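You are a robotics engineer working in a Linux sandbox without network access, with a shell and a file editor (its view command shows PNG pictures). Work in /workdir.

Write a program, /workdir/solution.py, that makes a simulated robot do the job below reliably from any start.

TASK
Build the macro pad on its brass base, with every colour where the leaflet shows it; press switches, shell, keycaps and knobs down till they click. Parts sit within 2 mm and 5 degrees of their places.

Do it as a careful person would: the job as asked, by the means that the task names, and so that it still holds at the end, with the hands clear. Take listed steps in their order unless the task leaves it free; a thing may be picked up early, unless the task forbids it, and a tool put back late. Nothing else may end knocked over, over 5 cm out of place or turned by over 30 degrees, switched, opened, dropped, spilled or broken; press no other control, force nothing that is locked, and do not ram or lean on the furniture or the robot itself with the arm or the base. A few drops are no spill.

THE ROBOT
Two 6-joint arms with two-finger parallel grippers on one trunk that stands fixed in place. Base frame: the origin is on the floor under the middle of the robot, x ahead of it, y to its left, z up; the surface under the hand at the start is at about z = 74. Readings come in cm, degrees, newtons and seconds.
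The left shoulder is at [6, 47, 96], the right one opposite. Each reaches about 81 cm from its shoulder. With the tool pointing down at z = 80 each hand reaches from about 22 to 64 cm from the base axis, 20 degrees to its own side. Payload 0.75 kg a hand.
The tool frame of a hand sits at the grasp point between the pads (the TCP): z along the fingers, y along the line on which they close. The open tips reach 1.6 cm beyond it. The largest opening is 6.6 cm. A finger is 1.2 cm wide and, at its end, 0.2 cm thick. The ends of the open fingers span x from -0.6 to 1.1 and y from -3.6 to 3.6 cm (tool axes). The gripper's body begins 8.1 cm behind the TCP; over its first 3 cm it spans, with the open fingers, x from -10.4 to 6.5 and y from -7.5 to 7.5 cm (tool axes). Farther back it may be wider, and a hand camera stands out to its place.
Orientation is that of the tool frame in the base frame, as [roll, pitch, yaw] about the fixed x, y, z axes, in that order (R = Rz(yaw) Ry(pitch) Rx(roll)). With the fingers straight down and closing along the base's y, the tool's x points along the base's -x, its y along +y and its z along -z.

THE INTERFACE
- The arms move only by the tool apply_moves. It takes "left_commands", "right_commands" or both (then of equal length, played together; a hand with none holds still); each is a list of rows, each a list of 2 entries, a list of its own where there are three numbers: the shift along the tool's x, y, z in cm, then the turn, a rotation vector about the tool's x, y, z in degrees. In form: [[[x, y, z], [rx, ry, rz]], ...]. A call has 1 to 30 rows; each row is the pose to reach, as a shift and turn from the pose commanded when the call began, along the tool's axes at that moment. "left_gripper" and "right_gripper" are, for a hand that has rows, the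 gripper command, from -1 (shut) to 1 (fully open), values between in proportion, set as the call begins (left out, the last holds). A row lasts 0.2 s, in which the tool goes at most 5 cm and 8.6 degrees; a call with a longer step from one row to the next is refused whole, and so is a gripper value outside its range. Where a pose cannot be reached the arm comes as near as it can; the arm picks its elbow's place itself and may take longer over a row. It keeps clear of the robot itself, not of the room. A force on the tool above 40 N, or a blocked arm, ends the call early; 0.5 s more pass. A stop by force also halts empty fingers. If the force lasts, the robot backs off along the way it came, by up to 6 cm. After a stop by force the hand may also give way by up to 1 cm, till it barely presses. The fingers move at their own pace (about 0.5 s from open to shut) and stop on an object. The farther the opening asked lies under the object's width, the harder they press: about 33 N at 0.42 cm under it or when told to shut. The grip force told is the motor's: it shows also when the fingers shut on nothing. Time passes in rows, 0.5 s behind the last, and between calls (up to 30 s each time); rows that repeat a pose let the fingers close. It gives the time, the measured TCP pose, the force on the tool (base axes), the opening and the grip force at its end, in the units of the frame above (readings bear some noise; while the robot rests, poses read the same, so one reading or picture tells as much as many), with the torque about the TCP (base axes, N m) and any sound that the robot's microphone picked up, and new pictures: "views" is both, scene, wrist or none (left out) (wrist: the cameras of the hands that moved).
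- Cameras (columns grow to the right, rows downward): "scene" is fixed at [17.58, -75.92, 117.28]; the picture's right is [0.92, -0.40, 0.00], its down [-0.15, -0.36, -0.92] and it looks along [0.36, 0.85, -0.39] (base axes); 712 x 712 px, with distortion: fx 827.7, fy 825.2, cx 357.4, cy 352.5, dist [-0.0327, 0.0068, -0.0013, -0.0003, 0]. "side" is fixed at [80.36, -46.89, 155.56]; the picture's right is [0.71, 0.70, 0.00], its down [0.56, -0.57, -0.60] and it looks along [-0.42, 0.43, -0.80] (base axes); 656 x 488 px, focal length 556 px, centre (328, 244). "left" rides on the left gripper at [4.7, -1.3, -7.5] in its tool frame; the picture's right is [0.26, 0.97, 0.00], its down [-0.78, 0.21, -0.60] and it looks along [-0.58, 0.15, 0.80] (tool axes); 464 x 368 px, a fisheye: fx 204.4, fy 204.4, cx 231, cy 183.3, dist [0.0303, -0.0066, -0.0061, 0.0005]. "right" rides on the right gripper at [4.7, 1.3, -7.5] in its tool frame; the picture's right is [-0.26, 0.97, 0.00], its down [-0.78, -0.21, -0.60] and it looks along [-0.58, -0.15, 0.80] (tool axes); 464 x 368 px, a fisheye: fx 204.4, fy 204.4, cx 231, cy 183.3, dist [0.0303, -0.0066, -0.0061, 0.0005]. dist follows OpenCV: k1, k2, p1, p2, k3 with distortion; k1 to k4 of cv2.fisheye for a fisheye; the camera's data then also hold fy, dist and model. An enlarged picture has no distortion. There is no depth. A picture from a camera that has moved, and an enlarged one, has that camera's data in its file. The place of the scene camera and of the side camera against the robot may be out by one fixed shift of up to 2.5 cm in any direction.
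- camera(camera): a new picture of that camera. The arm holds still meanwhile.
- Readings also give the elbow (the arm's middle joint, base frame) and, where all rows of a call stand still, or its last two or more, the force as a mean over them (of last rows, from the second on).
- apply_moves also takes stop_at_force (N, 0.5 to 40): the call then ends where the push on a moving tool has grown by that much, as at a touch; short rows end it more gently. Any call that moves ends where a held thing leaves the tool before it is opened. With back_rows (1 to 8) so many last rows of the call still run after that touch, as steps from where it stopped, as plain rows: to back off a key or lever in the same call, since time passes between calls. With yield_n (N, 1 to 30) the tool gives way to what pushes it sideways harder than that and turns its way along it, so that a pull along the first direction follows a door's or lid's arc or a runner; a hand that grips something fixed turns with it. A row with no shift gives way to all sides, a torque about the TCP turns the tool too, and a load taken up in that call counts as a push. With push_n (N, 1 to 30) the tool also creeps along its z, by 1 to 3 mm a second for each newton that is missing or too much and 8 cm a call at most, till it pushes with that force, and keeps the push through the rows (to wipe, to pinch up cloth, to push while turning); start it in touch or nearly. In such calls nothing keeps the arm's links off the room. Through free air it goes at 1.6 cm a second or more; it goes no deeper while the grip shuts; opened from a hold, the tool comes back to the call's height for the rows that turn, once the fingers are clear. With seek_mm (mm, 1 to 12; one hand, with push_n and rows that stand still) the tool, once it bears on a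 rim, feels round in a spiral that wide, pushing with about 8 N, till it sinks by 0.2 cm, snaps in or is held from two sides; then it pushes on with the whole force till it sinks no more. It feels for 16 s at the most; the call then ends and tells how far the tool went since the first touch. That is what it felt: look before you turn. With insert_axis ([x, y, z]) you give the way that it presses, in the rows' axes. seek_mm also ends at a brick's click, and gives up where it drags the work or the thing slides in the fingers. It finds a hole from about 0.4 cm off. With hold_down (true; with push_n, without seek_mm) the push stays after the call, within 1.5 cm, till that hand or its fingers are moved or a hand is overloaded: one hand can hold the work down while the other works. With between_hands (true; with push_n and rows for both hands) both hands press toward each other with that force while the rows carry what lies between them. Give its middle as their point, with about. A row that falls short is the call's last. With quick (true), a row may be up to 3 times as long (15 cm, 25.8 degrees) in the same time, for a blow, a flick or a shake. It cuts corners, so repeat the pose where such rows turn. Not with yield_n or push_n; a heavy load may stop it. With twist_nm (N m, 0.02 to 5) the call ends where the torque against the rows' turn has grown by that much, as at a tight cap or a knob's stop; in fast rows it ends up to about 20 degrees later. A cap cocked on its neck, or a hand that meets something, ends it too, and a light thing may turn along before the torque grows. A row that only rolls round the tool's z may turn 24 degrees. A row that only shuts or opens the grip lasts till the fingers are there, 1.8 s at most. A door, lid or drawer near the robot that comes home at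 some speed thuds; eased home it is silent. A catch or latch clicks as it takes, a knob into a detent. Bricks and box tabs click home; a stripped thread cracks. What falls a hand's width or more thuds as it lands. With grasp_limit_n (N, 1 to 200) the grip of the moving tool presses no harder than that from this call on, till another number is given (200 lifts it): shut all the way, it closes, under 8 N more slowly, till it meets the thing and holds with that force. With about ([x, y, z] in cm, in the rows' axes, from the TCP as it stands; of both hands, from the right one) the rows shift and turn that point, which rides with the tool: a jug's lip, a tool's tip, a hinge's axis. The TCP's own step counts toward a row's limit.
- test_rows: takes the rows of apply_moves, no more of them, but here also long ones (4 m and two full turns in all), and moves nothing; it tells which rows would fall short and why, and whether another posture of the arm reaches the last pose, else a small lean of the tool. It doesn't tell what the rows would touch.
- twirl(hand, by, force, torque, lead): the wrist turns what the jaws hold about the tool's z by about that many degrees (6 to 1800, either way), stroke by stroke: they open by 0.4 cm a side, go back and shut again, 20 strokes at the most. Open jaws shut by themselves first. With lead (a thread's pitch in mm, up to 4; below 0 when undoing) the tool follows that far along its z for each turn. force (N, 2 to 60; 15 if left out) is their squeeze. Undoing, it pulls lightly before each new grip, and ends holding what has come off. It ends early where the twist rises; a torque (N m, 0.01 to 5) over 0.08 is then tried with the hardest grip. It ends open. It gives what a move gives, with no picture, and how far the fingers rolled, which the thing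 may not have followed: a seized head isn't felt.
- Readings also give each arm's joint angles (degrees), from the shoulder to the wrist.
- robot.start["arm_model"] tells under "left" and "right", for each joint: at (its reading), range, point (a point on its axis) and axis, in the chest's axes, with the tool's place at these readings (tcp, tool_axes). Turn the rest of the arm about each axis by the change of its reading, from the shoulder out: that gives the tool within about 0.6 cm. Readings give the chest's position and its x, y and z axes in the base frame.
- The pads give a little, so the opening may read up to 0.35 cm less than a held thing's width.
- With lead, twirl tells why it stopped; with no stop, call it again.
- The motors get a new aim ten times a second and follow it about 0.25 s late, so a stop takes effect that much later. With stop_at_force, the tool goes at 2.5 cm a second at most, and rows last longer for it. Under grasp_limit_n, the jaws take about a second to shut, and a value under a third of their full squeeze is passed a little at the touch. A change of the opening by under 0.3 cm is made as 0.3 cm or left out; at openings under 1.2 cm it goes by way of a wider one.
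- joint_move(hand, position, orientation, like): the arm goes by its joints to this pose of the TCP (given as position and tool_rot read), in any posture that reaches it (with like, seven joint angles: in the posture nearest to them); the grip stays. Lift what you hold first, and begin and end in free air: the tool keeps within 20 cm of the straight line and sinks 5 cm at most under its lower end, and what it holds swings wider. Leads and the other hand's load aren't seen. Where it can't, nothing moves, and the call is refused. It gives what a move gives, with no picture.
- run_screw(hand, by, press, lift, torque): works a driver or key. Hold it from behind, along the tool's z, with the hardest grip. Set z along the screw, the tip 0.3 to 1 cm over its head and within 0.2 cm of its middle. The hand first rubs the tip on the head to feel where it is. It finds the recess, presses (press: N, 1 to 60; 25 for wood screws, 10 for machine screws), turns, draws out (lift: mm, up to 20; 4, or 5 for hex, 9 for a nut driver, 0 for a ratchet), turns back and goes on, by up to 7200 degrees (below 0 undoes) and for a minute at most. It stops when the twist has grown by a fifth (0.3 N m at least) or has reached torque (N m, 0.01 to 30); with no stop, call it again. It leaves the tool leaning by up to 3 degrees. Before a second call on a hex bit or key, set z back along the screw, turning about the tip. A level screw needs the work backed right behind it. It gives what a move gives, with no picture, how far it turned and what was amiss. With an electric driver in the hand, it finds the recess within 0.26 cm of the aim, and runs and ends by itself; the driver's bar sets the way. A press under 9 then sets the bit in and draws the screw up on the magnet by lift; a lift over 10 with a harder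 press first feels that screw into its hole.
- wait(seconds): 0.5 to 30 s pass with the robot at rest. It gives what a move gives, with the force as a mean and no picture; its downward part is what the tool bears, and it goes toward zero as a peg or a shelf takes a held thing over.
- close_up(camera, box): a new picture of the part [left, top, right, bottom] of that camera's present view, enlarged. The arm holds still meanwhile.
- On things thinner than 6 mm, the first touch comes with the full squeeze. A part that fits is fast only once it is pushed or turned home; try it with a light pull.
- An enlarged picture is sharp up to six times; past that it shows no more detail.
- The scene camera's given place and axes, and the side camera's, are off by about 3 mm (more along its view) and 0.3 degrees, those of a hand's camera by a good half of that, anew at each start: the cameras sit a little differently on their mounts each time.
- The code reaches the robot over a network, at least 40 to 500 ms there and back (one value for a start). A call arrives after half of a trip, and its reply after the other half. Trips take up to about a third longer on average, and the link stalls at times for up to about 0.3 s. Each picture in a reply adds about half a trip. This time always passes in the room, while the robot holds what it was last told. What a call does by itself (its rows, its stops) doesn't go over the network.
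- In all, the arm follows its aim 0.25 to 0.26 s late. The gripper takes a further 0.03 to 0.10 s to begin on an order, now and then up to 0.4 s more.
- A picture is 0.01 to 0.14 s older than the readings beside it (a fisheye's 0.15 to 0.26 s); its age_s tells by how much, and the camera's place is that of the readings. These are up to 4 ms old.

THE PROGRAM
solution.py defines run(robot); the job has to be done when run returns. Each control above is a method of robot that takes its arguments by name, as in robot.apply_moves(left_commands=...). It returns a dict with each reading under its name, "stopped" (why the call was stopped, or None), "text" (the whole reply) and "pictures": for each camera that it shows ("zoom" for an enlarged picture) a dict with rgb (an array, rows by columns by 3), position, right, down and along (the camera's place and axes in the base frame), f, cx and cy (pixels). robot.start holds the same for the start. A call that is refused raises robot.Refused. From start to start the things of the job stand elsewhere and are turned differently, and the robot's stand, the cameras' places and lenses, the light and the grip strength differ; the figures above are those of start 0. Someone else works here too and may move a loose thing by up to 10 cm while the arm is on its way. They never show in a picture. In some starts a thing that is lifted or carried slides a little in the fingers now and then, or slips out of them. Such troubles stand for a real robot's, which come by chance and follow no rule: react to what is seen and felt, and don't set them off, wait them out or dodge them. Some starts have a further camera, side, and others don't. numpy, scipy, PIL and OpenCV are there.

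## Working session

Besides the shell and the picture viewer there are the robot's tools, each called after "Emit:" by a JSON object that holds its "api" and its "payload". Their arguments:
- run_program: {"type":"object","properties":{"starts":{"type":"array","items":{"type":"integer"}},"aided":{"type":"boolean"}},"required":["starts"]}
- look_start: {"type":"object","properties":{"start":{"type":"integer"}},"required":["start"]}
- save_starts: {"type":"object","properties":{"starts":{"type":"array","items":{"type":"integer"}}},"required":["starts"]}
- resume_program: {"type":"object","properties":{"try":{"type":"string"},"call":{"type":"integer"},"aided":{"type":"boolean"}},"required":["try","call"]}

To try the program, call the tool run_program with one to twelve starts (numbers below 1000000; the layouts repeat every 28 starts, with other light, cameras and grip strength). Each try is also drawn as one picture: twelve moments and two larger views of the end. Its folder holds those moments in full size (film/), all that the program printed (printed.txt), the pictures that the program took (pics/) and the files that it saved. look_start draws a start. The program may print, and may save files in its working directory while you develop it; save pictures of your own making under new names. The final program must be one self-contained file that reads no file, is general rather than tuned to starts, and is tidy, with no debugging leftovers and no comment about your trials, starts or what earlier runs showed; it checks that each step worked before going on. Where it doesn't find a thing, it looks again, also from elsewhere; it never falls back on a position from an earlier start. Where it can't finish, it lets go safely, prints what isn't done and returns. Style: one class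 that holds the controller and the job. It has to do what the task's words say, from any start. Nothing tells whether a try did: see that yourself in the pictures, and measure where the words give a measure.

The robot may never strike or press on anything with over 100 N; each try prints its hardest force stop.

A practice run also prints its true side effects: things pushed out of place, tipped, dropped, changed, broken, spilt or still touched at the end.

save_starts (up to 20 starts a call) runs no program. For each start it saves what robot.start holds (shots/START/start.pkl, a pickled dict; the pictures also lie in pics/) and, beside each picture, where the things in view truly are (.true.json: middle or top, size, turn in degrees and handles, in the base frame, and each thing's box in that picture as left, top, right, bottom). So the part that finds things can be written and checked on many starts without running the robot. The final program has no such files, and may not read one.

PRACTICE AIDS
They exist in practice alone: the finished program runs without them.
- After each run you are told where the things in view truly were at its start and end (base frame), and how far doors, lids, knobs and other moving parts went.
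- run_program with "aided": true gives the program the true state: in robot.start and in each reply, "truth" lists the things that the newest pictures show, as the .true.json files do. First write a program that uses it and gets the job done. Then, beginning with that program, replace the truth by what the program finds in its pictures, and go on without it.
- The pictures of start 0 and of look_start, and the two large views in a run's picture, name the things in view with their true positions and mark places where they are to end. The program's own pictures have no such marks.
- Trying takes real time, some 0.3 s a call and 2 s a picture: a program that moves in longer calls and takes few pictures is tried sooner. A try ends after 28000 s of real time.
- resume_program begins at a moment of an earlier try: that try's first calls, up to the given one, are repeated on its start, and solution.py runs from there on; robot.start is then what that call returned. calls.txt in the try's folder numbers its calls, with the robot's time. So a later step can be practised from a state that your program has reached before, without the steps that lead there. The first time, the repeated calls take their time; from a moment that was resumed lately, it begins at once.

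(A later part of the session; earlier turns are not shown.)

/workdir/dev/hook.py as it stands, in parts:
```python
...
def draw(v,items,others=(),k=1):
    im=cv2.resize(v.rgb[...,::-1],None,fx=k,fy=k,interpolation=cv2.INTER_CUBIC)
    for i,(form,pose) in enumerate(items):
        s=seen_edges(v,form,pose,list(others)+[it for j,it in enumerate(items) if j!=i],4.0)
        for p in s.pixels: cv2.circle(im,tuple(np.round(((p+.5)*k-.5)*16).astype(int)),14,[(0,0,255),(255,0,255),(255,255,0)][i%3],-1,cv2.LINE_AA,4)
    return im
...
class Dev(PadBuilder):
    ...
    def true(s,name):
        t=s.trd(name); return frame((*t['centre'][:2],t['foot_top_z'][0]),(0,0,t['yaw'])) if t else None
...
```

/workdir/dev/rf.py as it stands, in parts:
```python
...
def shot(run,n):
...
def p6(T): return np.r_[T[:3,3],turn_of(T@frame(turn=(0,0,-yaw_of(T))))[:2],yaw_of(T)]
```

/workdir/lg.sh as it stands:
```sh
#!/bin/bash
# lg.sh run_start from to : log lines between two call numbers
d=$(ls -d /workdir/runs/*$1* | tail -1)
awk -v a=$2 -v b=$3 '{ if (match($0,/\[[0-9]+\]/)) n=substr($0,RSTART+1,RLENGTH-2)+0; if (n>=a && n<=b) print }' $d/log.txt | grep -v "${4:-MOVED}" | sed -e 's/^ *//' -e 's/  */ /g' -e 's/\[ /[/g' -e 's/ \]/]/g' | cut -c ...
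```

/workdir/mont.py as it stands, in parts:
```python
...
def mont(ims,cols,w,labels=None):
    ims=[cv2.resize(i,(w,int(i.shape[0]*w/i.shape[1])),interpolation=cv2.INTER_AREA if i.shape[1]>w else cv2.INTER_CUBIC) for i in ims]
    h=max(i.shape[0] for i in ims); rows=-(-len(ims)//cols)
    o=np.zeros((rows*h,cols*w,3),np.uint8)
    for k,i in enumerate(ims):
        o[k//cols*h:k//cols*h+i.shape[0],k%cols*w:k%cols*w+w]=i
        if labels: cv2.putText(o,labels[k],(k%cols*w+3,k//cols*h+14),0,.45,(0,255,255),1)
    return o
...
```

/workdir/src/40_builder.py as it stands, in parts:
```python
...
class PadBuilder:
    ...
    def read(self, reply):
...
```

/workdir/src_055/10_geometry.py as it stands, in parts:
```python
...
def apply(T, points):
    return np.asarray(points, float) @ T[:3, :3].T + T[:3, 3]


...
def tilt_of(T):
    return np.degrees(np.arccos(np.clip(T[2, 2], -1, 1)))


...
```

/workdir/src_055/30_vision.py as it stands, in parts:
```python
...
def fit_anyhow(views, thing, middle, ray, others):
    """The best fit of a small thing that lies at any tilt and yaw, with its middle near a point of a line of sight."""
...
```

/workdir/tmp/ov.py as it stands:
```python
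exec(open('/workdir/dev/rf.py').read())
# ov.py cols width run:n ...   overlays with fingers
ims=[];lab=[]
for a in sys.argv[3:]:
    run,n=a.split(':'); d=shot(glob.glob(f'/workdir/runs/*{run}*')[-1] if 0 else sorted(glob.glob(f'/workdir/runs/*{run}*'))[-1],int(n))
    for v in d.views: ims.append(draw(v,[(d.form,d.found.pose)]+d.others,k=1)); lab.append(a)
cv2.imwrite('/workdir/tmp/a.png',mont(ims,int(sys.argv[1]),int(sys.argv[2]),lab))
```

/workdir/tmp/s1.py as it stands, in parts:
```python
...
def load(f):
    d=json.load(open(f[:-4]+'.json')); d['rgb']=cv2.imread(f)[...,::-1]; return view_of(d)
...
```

```bash
cd /workdir && ./lg.sh 063_start308 214 420 "zzz" | grep "LETGO\|SITS\|> assemble\|MOVED\|SOUND\|> seize\|TROUBLE" | cut -c1-130 | tail -22; ./lg.sh 063_start308 443 475 "zzz" | cut -c1-150 | head -30; echo; ./lg.sh 063_start307 607 680 "zzz" | grep -v "^err" | cut -c1-150 | head -24
```

```text
[293] > assemble teal switch
[293] > seize right teal switch hold [0. 0. 0.38 0. 0. 0.] cost -0.24
SITS True [0.31 1.69 -0.16 -7.] 0
SOUND 361 heard: snap
[363] > assemble orange switch
[363] > seize right black key tray hold [0. -8.6 0.75 0. 0. 0.] cost -0.75
MOVED 376 orange pad switch [55.8, -18.6, 75.8] -90.0 -> [54.1, -20.4, 75.8] -91.0 tilt 0 [74.9, 76.8]
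MOVED 376 purple pad switch [55.8, -35.4, 75.8] -90.0 -> [53.8, -37.2, 75.8] -91.0 tilt 0 [74.9, 76.8]
MOVED 376 pink pad switch [55.8, -22.8, 75.8] -90.0 -> [54.0, -24.6, 75.8] -91.0 tilt 0 [74.9, 76.8]
MOVED 376 white pad switch [55.8, -27.0, 75.8] -90.0 -> [53.9, -28.8, 75.8] -91.0 tilt 0 [74.9, 76.8]
MOVED 376 red pad keycap [50.8, -22.6, 75.0] -90.0 -> [49.0, -24.3, 75.0] -91.0 tilt 0 [74.5, 75.6]
MOVED 376 yellow pad keycap [50.8, -35.8, 75.0] -90.0 -> [48.8, -37.5, 75.0] -91.0 tilt 0 [74.5, 75.6]
MOVED 376 green pad keycap [50.8, -27.0, 75.0] -90.0 -> [48.9, -28.7, 75.0] -91.0 tilt 0 [74.5, 75.6]
MOVED 376 blue pad keycap [50.8, -18.2, 75.0] -90.0 -> [49.1, -19.9, 75.0] -91.0 tilt 0 [74.5, 75.6]
MOVED 376 grey pad keycap [50.8, -31.4, 75.0] -90.0 -> [48.9, -33.1, 75.0] -91.0 tilt 0 [74.5, 75.6]
MOVED 376 gold pad knob [45.8, -30.5, 75.1] -90.0 -> [43.9, -32.1, 75.3] -91.0 tilt 0 [74.5, 76.0]
MOVED 376 silver pad knob [45.8, -23.5, 75.1] -90.0 -> [44.0, -25.1, 75.3] -91.0 tilt 0 [74.5, 76.0]
MOVED 377 purple pad switch [53.8, -37.2, 75.8] -91.0 -> [53.4, -37.5, 75.8] -91.0 tilt 0 [74.9, 76.7]
MOVED 377 gold pad knob [43.9, -32.1, 75.3] -91.0 -> [43.5, -32.3, 75.2] -91.0 tilt 0 [74.4, 75.9]
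[396] > seize right orange switch hold [0. 0. 0.38 0. 0. 0.] cost -0.24
[414] LETGO orange switch [-0.47 0.15 2.14 0. 0. 0.]
[420] > assemble orange switch
[443] lower 3 (0, 0.08) [0.02 -0.02 -0.11 -0.39 0.3 -0.24] [-1.6 -2.6 1.3] 2.76
grip 1.25 [-1.1 -2.1 2.9]
[446] v153 measure_grip orange switch [29.62 2.49 79.64 20.96 1.28 92.82] d [0. 0.09 -0.03 -0.02 0.14 -0.25] 0.47 e101 0.1s 
[446] > ready_pad right
[446] > insert right orange switch
[449] v154 measure_grip orange switch [29.99 2.07 79.47 0.29 -0.35 -87.37] d [0. 0.01 -0.02 0.33 -0.21 0.09] 0.50 e118 0.1s 
[451] v155 measure brass base [30.11 -2.23 74.04 0.07 0.04 -86.98] d [-0.08 0.02 0.02 0.04 0.03 0.34] 0.46 e350 0.4s 
[451] v156 measure brass base [29.91 -2.23 74. -0.09 5.41 -86.95] d [-0.2 -0. -0.04 -0.15 5.37 0.04] 0.57 e599 2.2s 
err [2.25 0.28 0.02 -8.09] tilt 0.0/0 hand [0.58 0.35 -0.35 -2.85 -3.79 -1.68]
[455] lower 4 (1.7000000000000002, 0.12) [0.01 -0.07 1.61 0.46 -0.21 0.01] [-3.2 -5.8 0.1] 1.25
[456] v157 measure_grip orange switch [30.3 2.18 77.35 1.62 -0.23 -87.02] d [-0.01 0. 0.06 1.14 -0.04 0.06] 0.48 e109 0.1s 
[458] v158 measure brass base [30.41 -2.23 73.99 -0.26 -0.9 -86.96] d [-0.14 -0.01 -0.03 -0.28 -0.92 0.13] 0.38 e210 0.4s NO
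[461] lower 3 (0.9, 0.04) [-0.01 -0.07 0.95 1.4 -0.56 0.15] [-2. -2.3 0.6] 1.25
[471] lower 10 (0.15, 0.2, 0.5, 0.16) [0.28 -0.04 0.31 1.13 -0.87 -0.36] [-1.5 -4.4 7.2] 1.25
[471] > stir right
MOVED 472 silver pad plate [29.6, -2.5, 76.3] -85.0 -> [30.1, -2.7, 76.0] -84.0 tilt 27 [74.5, 77.6]
MOVED 472 teal pad switch [29.2, 3.9, 76.2] -85.0 -> [29.6, 3.7, 76.1] -84.0 tilt 27 [74.9, 77.3]
[473] v159 measure_grip orange switch [30.93 2.05 75.77 -0.63 -0.79 -87.46] d [0. -0.02 -0. -1.85 0.28 -0.12] 0.52 e127 0.1s 
[475] v160 measure brass base [31.19 -2.34 73.89 0.01 -0.41 -86.29] d [0.64 -0.12 -0.13 -0.01 -0.43 0.8] 0.21 e-57 0.7s NO

[607] lower 4 (0, 0.08) [0.03 0.05 0.03 0.59 0.01 0.08] [-0.3 -3. 1.6] 2.8
grip 1.42 [1.5 2.3 0.4]
[610] v214 measure_grip orange switch [36.64 -2.7 77.82 -25.59 -20.44 -39.47] d [0.02 -0.04 0.18 -3.45 4.48 -3.78] 0.54 e170 0.1s 
[610] > insert right orange switch
[612] v215 measure_grip orange switch [28.64 1.84 79.42 1.15 0.18 -91.19] d [-0.01 0.02 0. 1.06 0.45 0.3] 0.46 e122 0.1s 
[614] v216 measure brass base [28.42 -2.77 73.92 -0.22 0.72 -91.83] d [-0.06 -0.09 -0.07 -0.19 0.78 -0.31] 0.66 e739 0.2s 
[614] v217 measure brass base [28.4 -2.76 73.91 -0.11 1.5 -91.88] d [-0.02 0. -0.01 0.11 0.78 -0.06] 0.69 e788 1.7s 
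[618] lower 4 (1.7000000000000002, 0.12) [-0.02 -0.08 1.64 0.67 -0.25 -0.05] [-1. -3. 1.1] 1.42
[619] v218 measure_grip orange switch [28.55 1.72 77.31 1.13 -0.21 -91.66] d [-0.01 -0. 0.03 0.48 0.09 -0.02] 0.45 e117 0.1s 
[621] v219 measure brass base [28.49 -2.73 73.96 -0.18 -0.14 -91.76] d [0. -0.05 -0.02 -0.15 -0.09 -0.17] 0.72 e732 0.1s 
[624] lower 3 (0.9, 0.04) [0.02 -0.05 0.82 1.15 -0.38 -0.06] [-1.3 -2. 0.4] 1.42
[628] lower 4 (0.15, 0.2, 0.5, 0.16) [0.04 0.05 0.45 1.34 -0.59 0.05] [-1.4 -1. 8.4] 1.42
[629] v220 measure_grip orange switch [28.62 1.85 76.1 1.33 -0.55 -91.41] d [-0. -0.01 0.02 0.01 0.08 0.13] 0.39 e84 0.3s 
[629] TROUBLE in assemble: the orange switch doesn't go down 
[629] > recover
== assemble orange switch: call 631 t 1030
[631] > assemble orange switch
[631] > ready_pad right
[631] > insert right orange switch
[633] v221 measure_grip orange switch [28.61 1.63 79.32 -0.54 0.09 -91.48] d [0.02 0.01 -0.06 -0.26 -0.08 -0.04] 0.49 e139 0.1s 
[635] v222 measure brass base [28.41 -2.76 73.93 -0.13 0.79 -91.76] d [-0.08 -0.08 -0.06 -0.1 0.84 -0.17] 0.67 e745 0.1s 
[635] v223 measure brass base [28.39 -2.76 73.92 0. 1.45 -91.79] d [-0.02 0. -0.01 0.13 0.66 -0.03] 0.70 e811 1.4s 
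[640] lower 5 (1.7000000000000002, 0.12) [0.05 -0.02 1.57 -0.68 0.2 0.01] [-1.4 -3. 1.4] 1.42
[641] v224 measure_grip orange switch [28.61 1.73 77.26 -0.46 0.21 -91.68] d [-0.01 -0.01 0.04 0.24 0.06 -0.05] 0.45 e114 0.1s 
```

```bash
cd /workdir && ./lg.sh 063_start307 660 720 "zzz" | grep -v "^err\|lower\|brass\|==" | cut -c1-140 | head -22; L=$(grep LETGO runs/063_start310/log.txt | tail -1 | sed 's/\[\([0-9]*\)\].*/\1/'); ./lg.sh 063_start310 $L $((L+25)) | cut -c1-140 | head -20; grep -h "MOVED.*orange" runs/063_start310/log.txt | tail -1
```

```text
[660] > put_down right
[673] > let_go right
[676] > assemble orange switch
[676] > lies_ready right orange switch
[676] > track_down right orange switch [35.14 -4.09 74.46]
[676] > look_out right [35.14 -4.09 74.]
[679] > look_out right [35.01 -3.83 74.]
[682] v229 examine orange switch [35.25 -4.05 74.26 -24.29 19.39 -129.53] d [-0. -0. 0. 0.03 0.13 0.03] 0.57 e96 0.1s 
[682] > ready_pad right
[682] > seize right orange switch hold [0. 0. 0.38 0. 0. -90.] cost 0.42
[685] v230 measure orange switch [35.09 -4.01 74.4 -23.98 20.16 -128.99] d [-0.16 0.04 0.14 0.41 0.89 -0.04] 0.54 e140 0.1s 
[685] v231 measure orange switch [35.07 -4.01 74.41 -24.26 21.54 -128.93] d [-0.02 -0. 0.01 -0.33 1.31 -0.44] 0.54 e143 0.5s 
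[689] v232 measure orange switch [35.15 -4.05 74.32 -24.34 19.63 -129.43] d [0.02 -0. -0.01 -0.29 -0.23 -0.1] 0.54 e162 0.1s 
grip 1.54 [-1.3 -2.9 -0.5]
[696] v233 measure_grip orange switch [35.48 -3.93 76.82 0.8 -0.45 140.94] d [0.16 -0.08 0.07 1.26 -0.38 0.18] 0.14 e-61 0.2s NO
[696] v234 measure_grip orange switch [35.29 -3.66 77.38 -2.12 5.97 140.31] d [-0.03 0.19 0.63 -1.69 6.04 -0.32] 0.20 e-28 0.5s NO
[696] TROUBLE in measure_grip: the orange switch doesn't sit in the fingers as it should 
[696] > recover
[697] > assemble orange switch
[697] > ready_pad right
[697] > insert right orange switch
[699] v235 measure_grip orange switch [28.83 1.82 79.53 -0.16 -0.38 -91.71] d [0.12 0.15 0.07 0.28 -0.31 0.39] 0.15 e-58 0.4s NO
[390] LETGO orange switch [2.42 0.03 2.8 0. 0. 0.]
[392] > recover
[392] > let_go right
== assemble orange switch: call 396 t 654
[396] > assemble orange switch
[396] > lies_ready right orange switch
[396] > track_down right orange switch [28.49 -0.15 78.47]
[396] > look_out right [28.49 -0.15 74.]
[399] > look_out right [28.62 0.24 74.]
[402] v127 examine orange switch [27.86 0.58 77.34 -48.27 117.65 -76.08] d [-0.01 -0.01 0.03 -0.06 0.08 0.1] 0.28 e7 0.2s NO
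[402] > look_out right [30. 6. 74.]
[404] > look_out right [30. -10. 74.]
[406] > look_out right [40.01 -24.82 74.]
[409] v128 examine orange switch [39.95 -24.69 76.99 131.44 42.75 -164.97] d [-0.14 -0.08 0.34 0.38 0.17 0.84] 0.18 e-15 0.2s NO
[409] > look_out right [43. 6. 74.]
[411] > look_out right [43. -10. 74.]
[413] > look_out right [30. -25. 74.]
   MOVED 1324 orange pad switch [48.3, 12.2, 76.7] -99.0 -> [49.0, 12.3, 76.7] -100.0 tilt 58 [75.3, 78.1]
```

```bash
cd /workdir && python3 tmp/ov.py 5 300 063_start307:214 063_start307:220 063_start307:232 063_start307:233 063_start310:127
```

```text
(no output)
```

View /workdir/tmp/a.png

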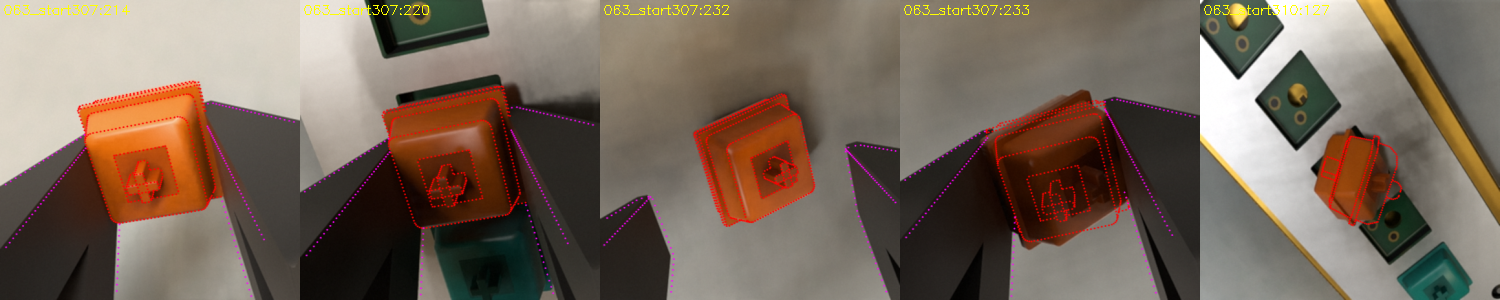

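```bash
cd /workdir && cat > tmp/t21.py <<'E'
exec(open('/workdir/dev/rf.py').read())
exec(open('/workdir/src/40_builder.py').read().split('class PadBuilder')[0])
import time
run='/workdir/runs/063_start310'
st=pickle.load(open(run+'/state_396.pkl','rb')); pad=st['pad']
d=shot(run,127); print(d.true['centre'],d.true['yaw'],d.true['tilt'],p6(pad.pose).round(1))
eye=d.views[0].T[:3,3]; mid=apply(d.pose,(0,0,.76)); ray=mid-eye; ims=[]
for z in (76.4,76.8,77.2):
  for occ in (0,1):
    m=eye+ray/ray[2]*(z-eye[2]); t=time.time()
    f=fit_anyhow(d.views,d.thing,m,ray,d.others+[(pad.form,pad.pose)]*occ)
    print(z,occ,apply(f.pose,(0,0,.6)).round(1),round(tilt_of(f.pose)),round(f.score,2),round(f.evidence),round(time.time()-t,1))
    ims.append(draw(d.views[0],[(d.form,f.pose)],k=1))
cv2.imwrite('tmp/a.png',mont(ims,6,250,['']*6))
E
python3 tmp/t21.py; grep -h -A12 "> seize right [a-z]* switch.*cost 0" runs/04[0-9]*/log.txt runs/05*/log.txt runs/06*/log.txt | grep "> seize\|grip [0-9]\|measure_grip\|TROUBLE" | sed -e 's/^ *//' -e 's/  */ /g' -e 's/ d \[.*\]//' -e 's/measure_grip.*\]//' | cut -c1-100 | awk '/> seize/{printf "\n"} {printf "%s | ",$0}' | cut -c1-200 | tail -24
```

```text
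[28.9, 1.3, 76.7] -96.0 57 [ 28.5  -2.3  74.    0.    0.  -88.8]
76.4 0 [28.3  0.1 76.5] 50 0.27 8 8.0
76.4 1 [28.4  0.2 76.2] 133 0.31 13 8.1
76.8 0 [28.3  0.1 76.6] 50 0.28 9 7.9
76.8 1 [28.2  0.3 76.5] 100 0.28 7 8.3
77.2 0 [28.2  0.1 77.1] 100 0.28 7 8.2
77.2 1 [28.2  0.1 77.1] 100 0.28 7 8.5
[472] > seize right teal switch hold [0. 0. 0.38 0. 0. 0. ] cost 0.09 | grip 1.46 [0.3 0.5 4.5] | [489] v146  0.45 e100 0.1s  | [492] v147  0.47 e109 0.1s  | 
[526] > seize right teal switch hold [ 0. 0. 0.38 0. 0. -90. ] cost 0.17 | grip 1.46 [-0.5 0.2 0.9] | [540] v162  0.41 e82 0.1s  | [542] v163  0.49 e124 0.1s  | 
[603] > seize right white switch hold [0. 0. 0.73 0. 0. 0. ] cost 0.35 | [614] TROUBLE in seize: stopped in row 4 (right hand): the force on the tool passed its limit at 41  | 
[618] > seize right white switch hold [0. 0. 0.73 0. 0. 0. ] cost 0.34 | [627] TROUBLE in seize: the white switch isn't where it was  | 
[643] > seize right white switch hold [0. 0. 0.38 0. 0. 0. ] cost 0.12 | 
[323] > seize right orange switch hold [ -0.15 0. 1.02 -173.44 0. 180. ] cost 0.27 | grip 1.44 [-2.3 -1.8 0. ] | 
[379] > seize right purple switch hold [-0.29 0. 0.84 0. 75.09 0. ] cost 0.35 | [383] TROUBLE in seize: the purple switch isn't where it was  | 
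[392] > seize right purple switch hold [-0.29 0. 0.84 0. 75.14 0. ] cost 0.34 | [396] TROUBLE in seize: the purple switch isn't where it was  | 
[405] > seize right purple switch hold [-0.29 0. 0.84 0. 75.14 0. ] cost 0.33 | [409] TROUBLE in seize: the purple switch isn't where it was  | 
[418] > seize right purple switch hold [-0.29 0. 0.84 0. 75.11 0. ] cost 0.33 | [422] TROUBLE in seize: the purple switch isn't where it was  | 
[431] > seize right purple switch hold [-0.29 0. 0.84 0. 75.06 0. ] cost 0.34 | [435] TROUBLE in seize: the purple switch isn't where it was  | 
[444] > seize right purple switch hold [-0.29 0. 0.84 0. 74.85 0. ] cost 0.33 | [448] TROUBLE in seize: the purple switch isn't where it was  | 
[457] > seize right purple switch hold [-0.29 0. 0.84 0. 75.19 0. ] cost 0.35 | [461] TROUBLE in seize: the purple switch isn't where it was  | 
[450] > seize right purple switch hold [ -0.06 0. 0.84 -148.87 0. 180. ] cost 0.18 | grip 1.44 [-1.5 -1.2 0.5] | 
[393] > seize right orange switch hold [ -0.29 0. 0.83 -142.22 0. 180. ] cost 0.07 | [399] TROUBLE in seize: the orange switch isn't where it was  | 
[407] > seize right orange switch hold [ -0.19 0. 1. -160.92 0. 180. ] cost 0.19 | grip 1.44 [-2.3 -2.9 0.3] | 
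[574] > seize right white switch hold [0. 0. 0.73 0. 0. 0. ] cost 0.01 | grip 1.2 [-2.1 -0.9 2.4] | [588] v155  0.31 e29 0.4s  | [588] v156  0.33 e35 0.9s  | [591] v157  0.36 e49 0.4s  | 
[534] > seize right orange switch hold [ -0.06 0. 0.84 -149.25 0. 180. ] cost 0.19 | grip 1.44 [ 1.5 0.4 -0.6] | 
[682] > seize right orange switch hold [ 0. 0. 0.38 0. 0. -90. ] cost 0.42 | grip 1.54 [-1.3 -2.9 -0.5] | [696] v233  0.14 e-61 0.2s NO | [696] v234  0.20 e-28 0.5s NO | [696] TROUBLE in measure_grip:
[720] > seize right orange switch hold [ 0. 0. 0.38 0. 0. -90. ] cost 0.42 | grip 1.54 [-0.8 -0.3 1.1] | [734] v241  0.17 e-51 0.3s NO | [734] v242  0.20 e-27 0.6s NO | [734] TROUBLE in measure_grip: 
[759] > seize right orange switch hold [ 0. 0. 0.38 0. 0. -90. ] cost 0.42 | grip 1.54 [ 0.3 -0.2 1. ] | [779] v249  0.14 e-59 0.3s NO | [779] v250  0.21 e-21 0.7s NO | [779] TROUBLE in measure_grip: 
[549] > seize right orange switch hold [ 0. 0. 0.38 0. 0. -90. ] cost 0.41 | grip 1.39 [-1. -2.2 0.6] | [565] v187  0.43 e93 0.1s  | 
[563] > seize right orange switch hold [ 0. 0. 0.38 0. 0. -90. ] cost 0.26 | grip 1.45 [-0.6 -0.9 5.1] | [580] v197  0.24 e-7 0.3s NO | [580] v198  0.37 e61 0.6s  | 
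[790] > seize right pink switch hold [ -0.19 0. 0.99 -148.53 0. 180. ] cost 0.13 | grip 1.45 [-0.3 2. 1. ] | 
```

View /workdir/tmp/a.png

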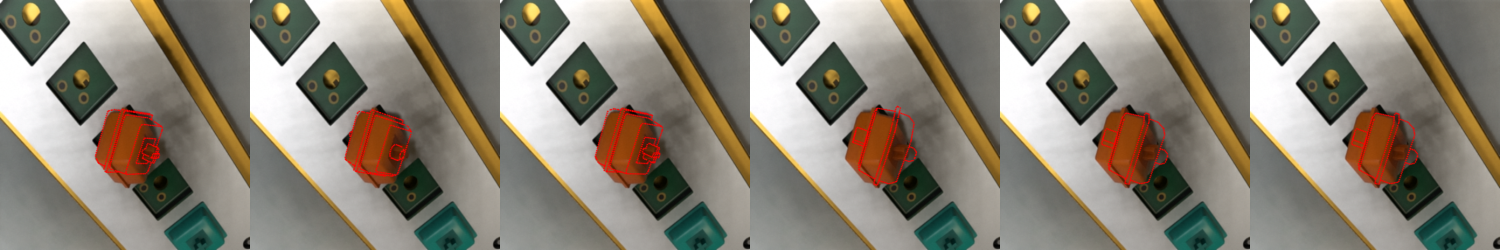

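```bash
cd /workdir && ls && wc -l src/*.py && cat build.sh
```

```text
__pycache__
build.sh
dev
final_056.py
last.sh
lg.sh
mont.py
pics
runs
shots
solution.py
src
src_033b
src_034
src_035
src_037
src_043
src_050
src_051
src_053
src_055
start0
tmp
vv.sh
   15 src/00_head.py
  185 src/10_geometry.py
  149 src/20_parts.py
  288 src/30_vision.py
   74 src/35_arm.py
 1147 src/40_builder.py
    2 src/50_run.py
 1860 total
#!/bin/bash
# build.sh [extra files] -> solution.py
cd /workdir; for f in src/[0-4]*.py; do cat $f | sed -e :a -e '/^\n*$/{$d;N;ba' -e '}'; echo; echo; done > solution.py; cat "$@" >> solution.py; python3 -m py_compile solution.py
```

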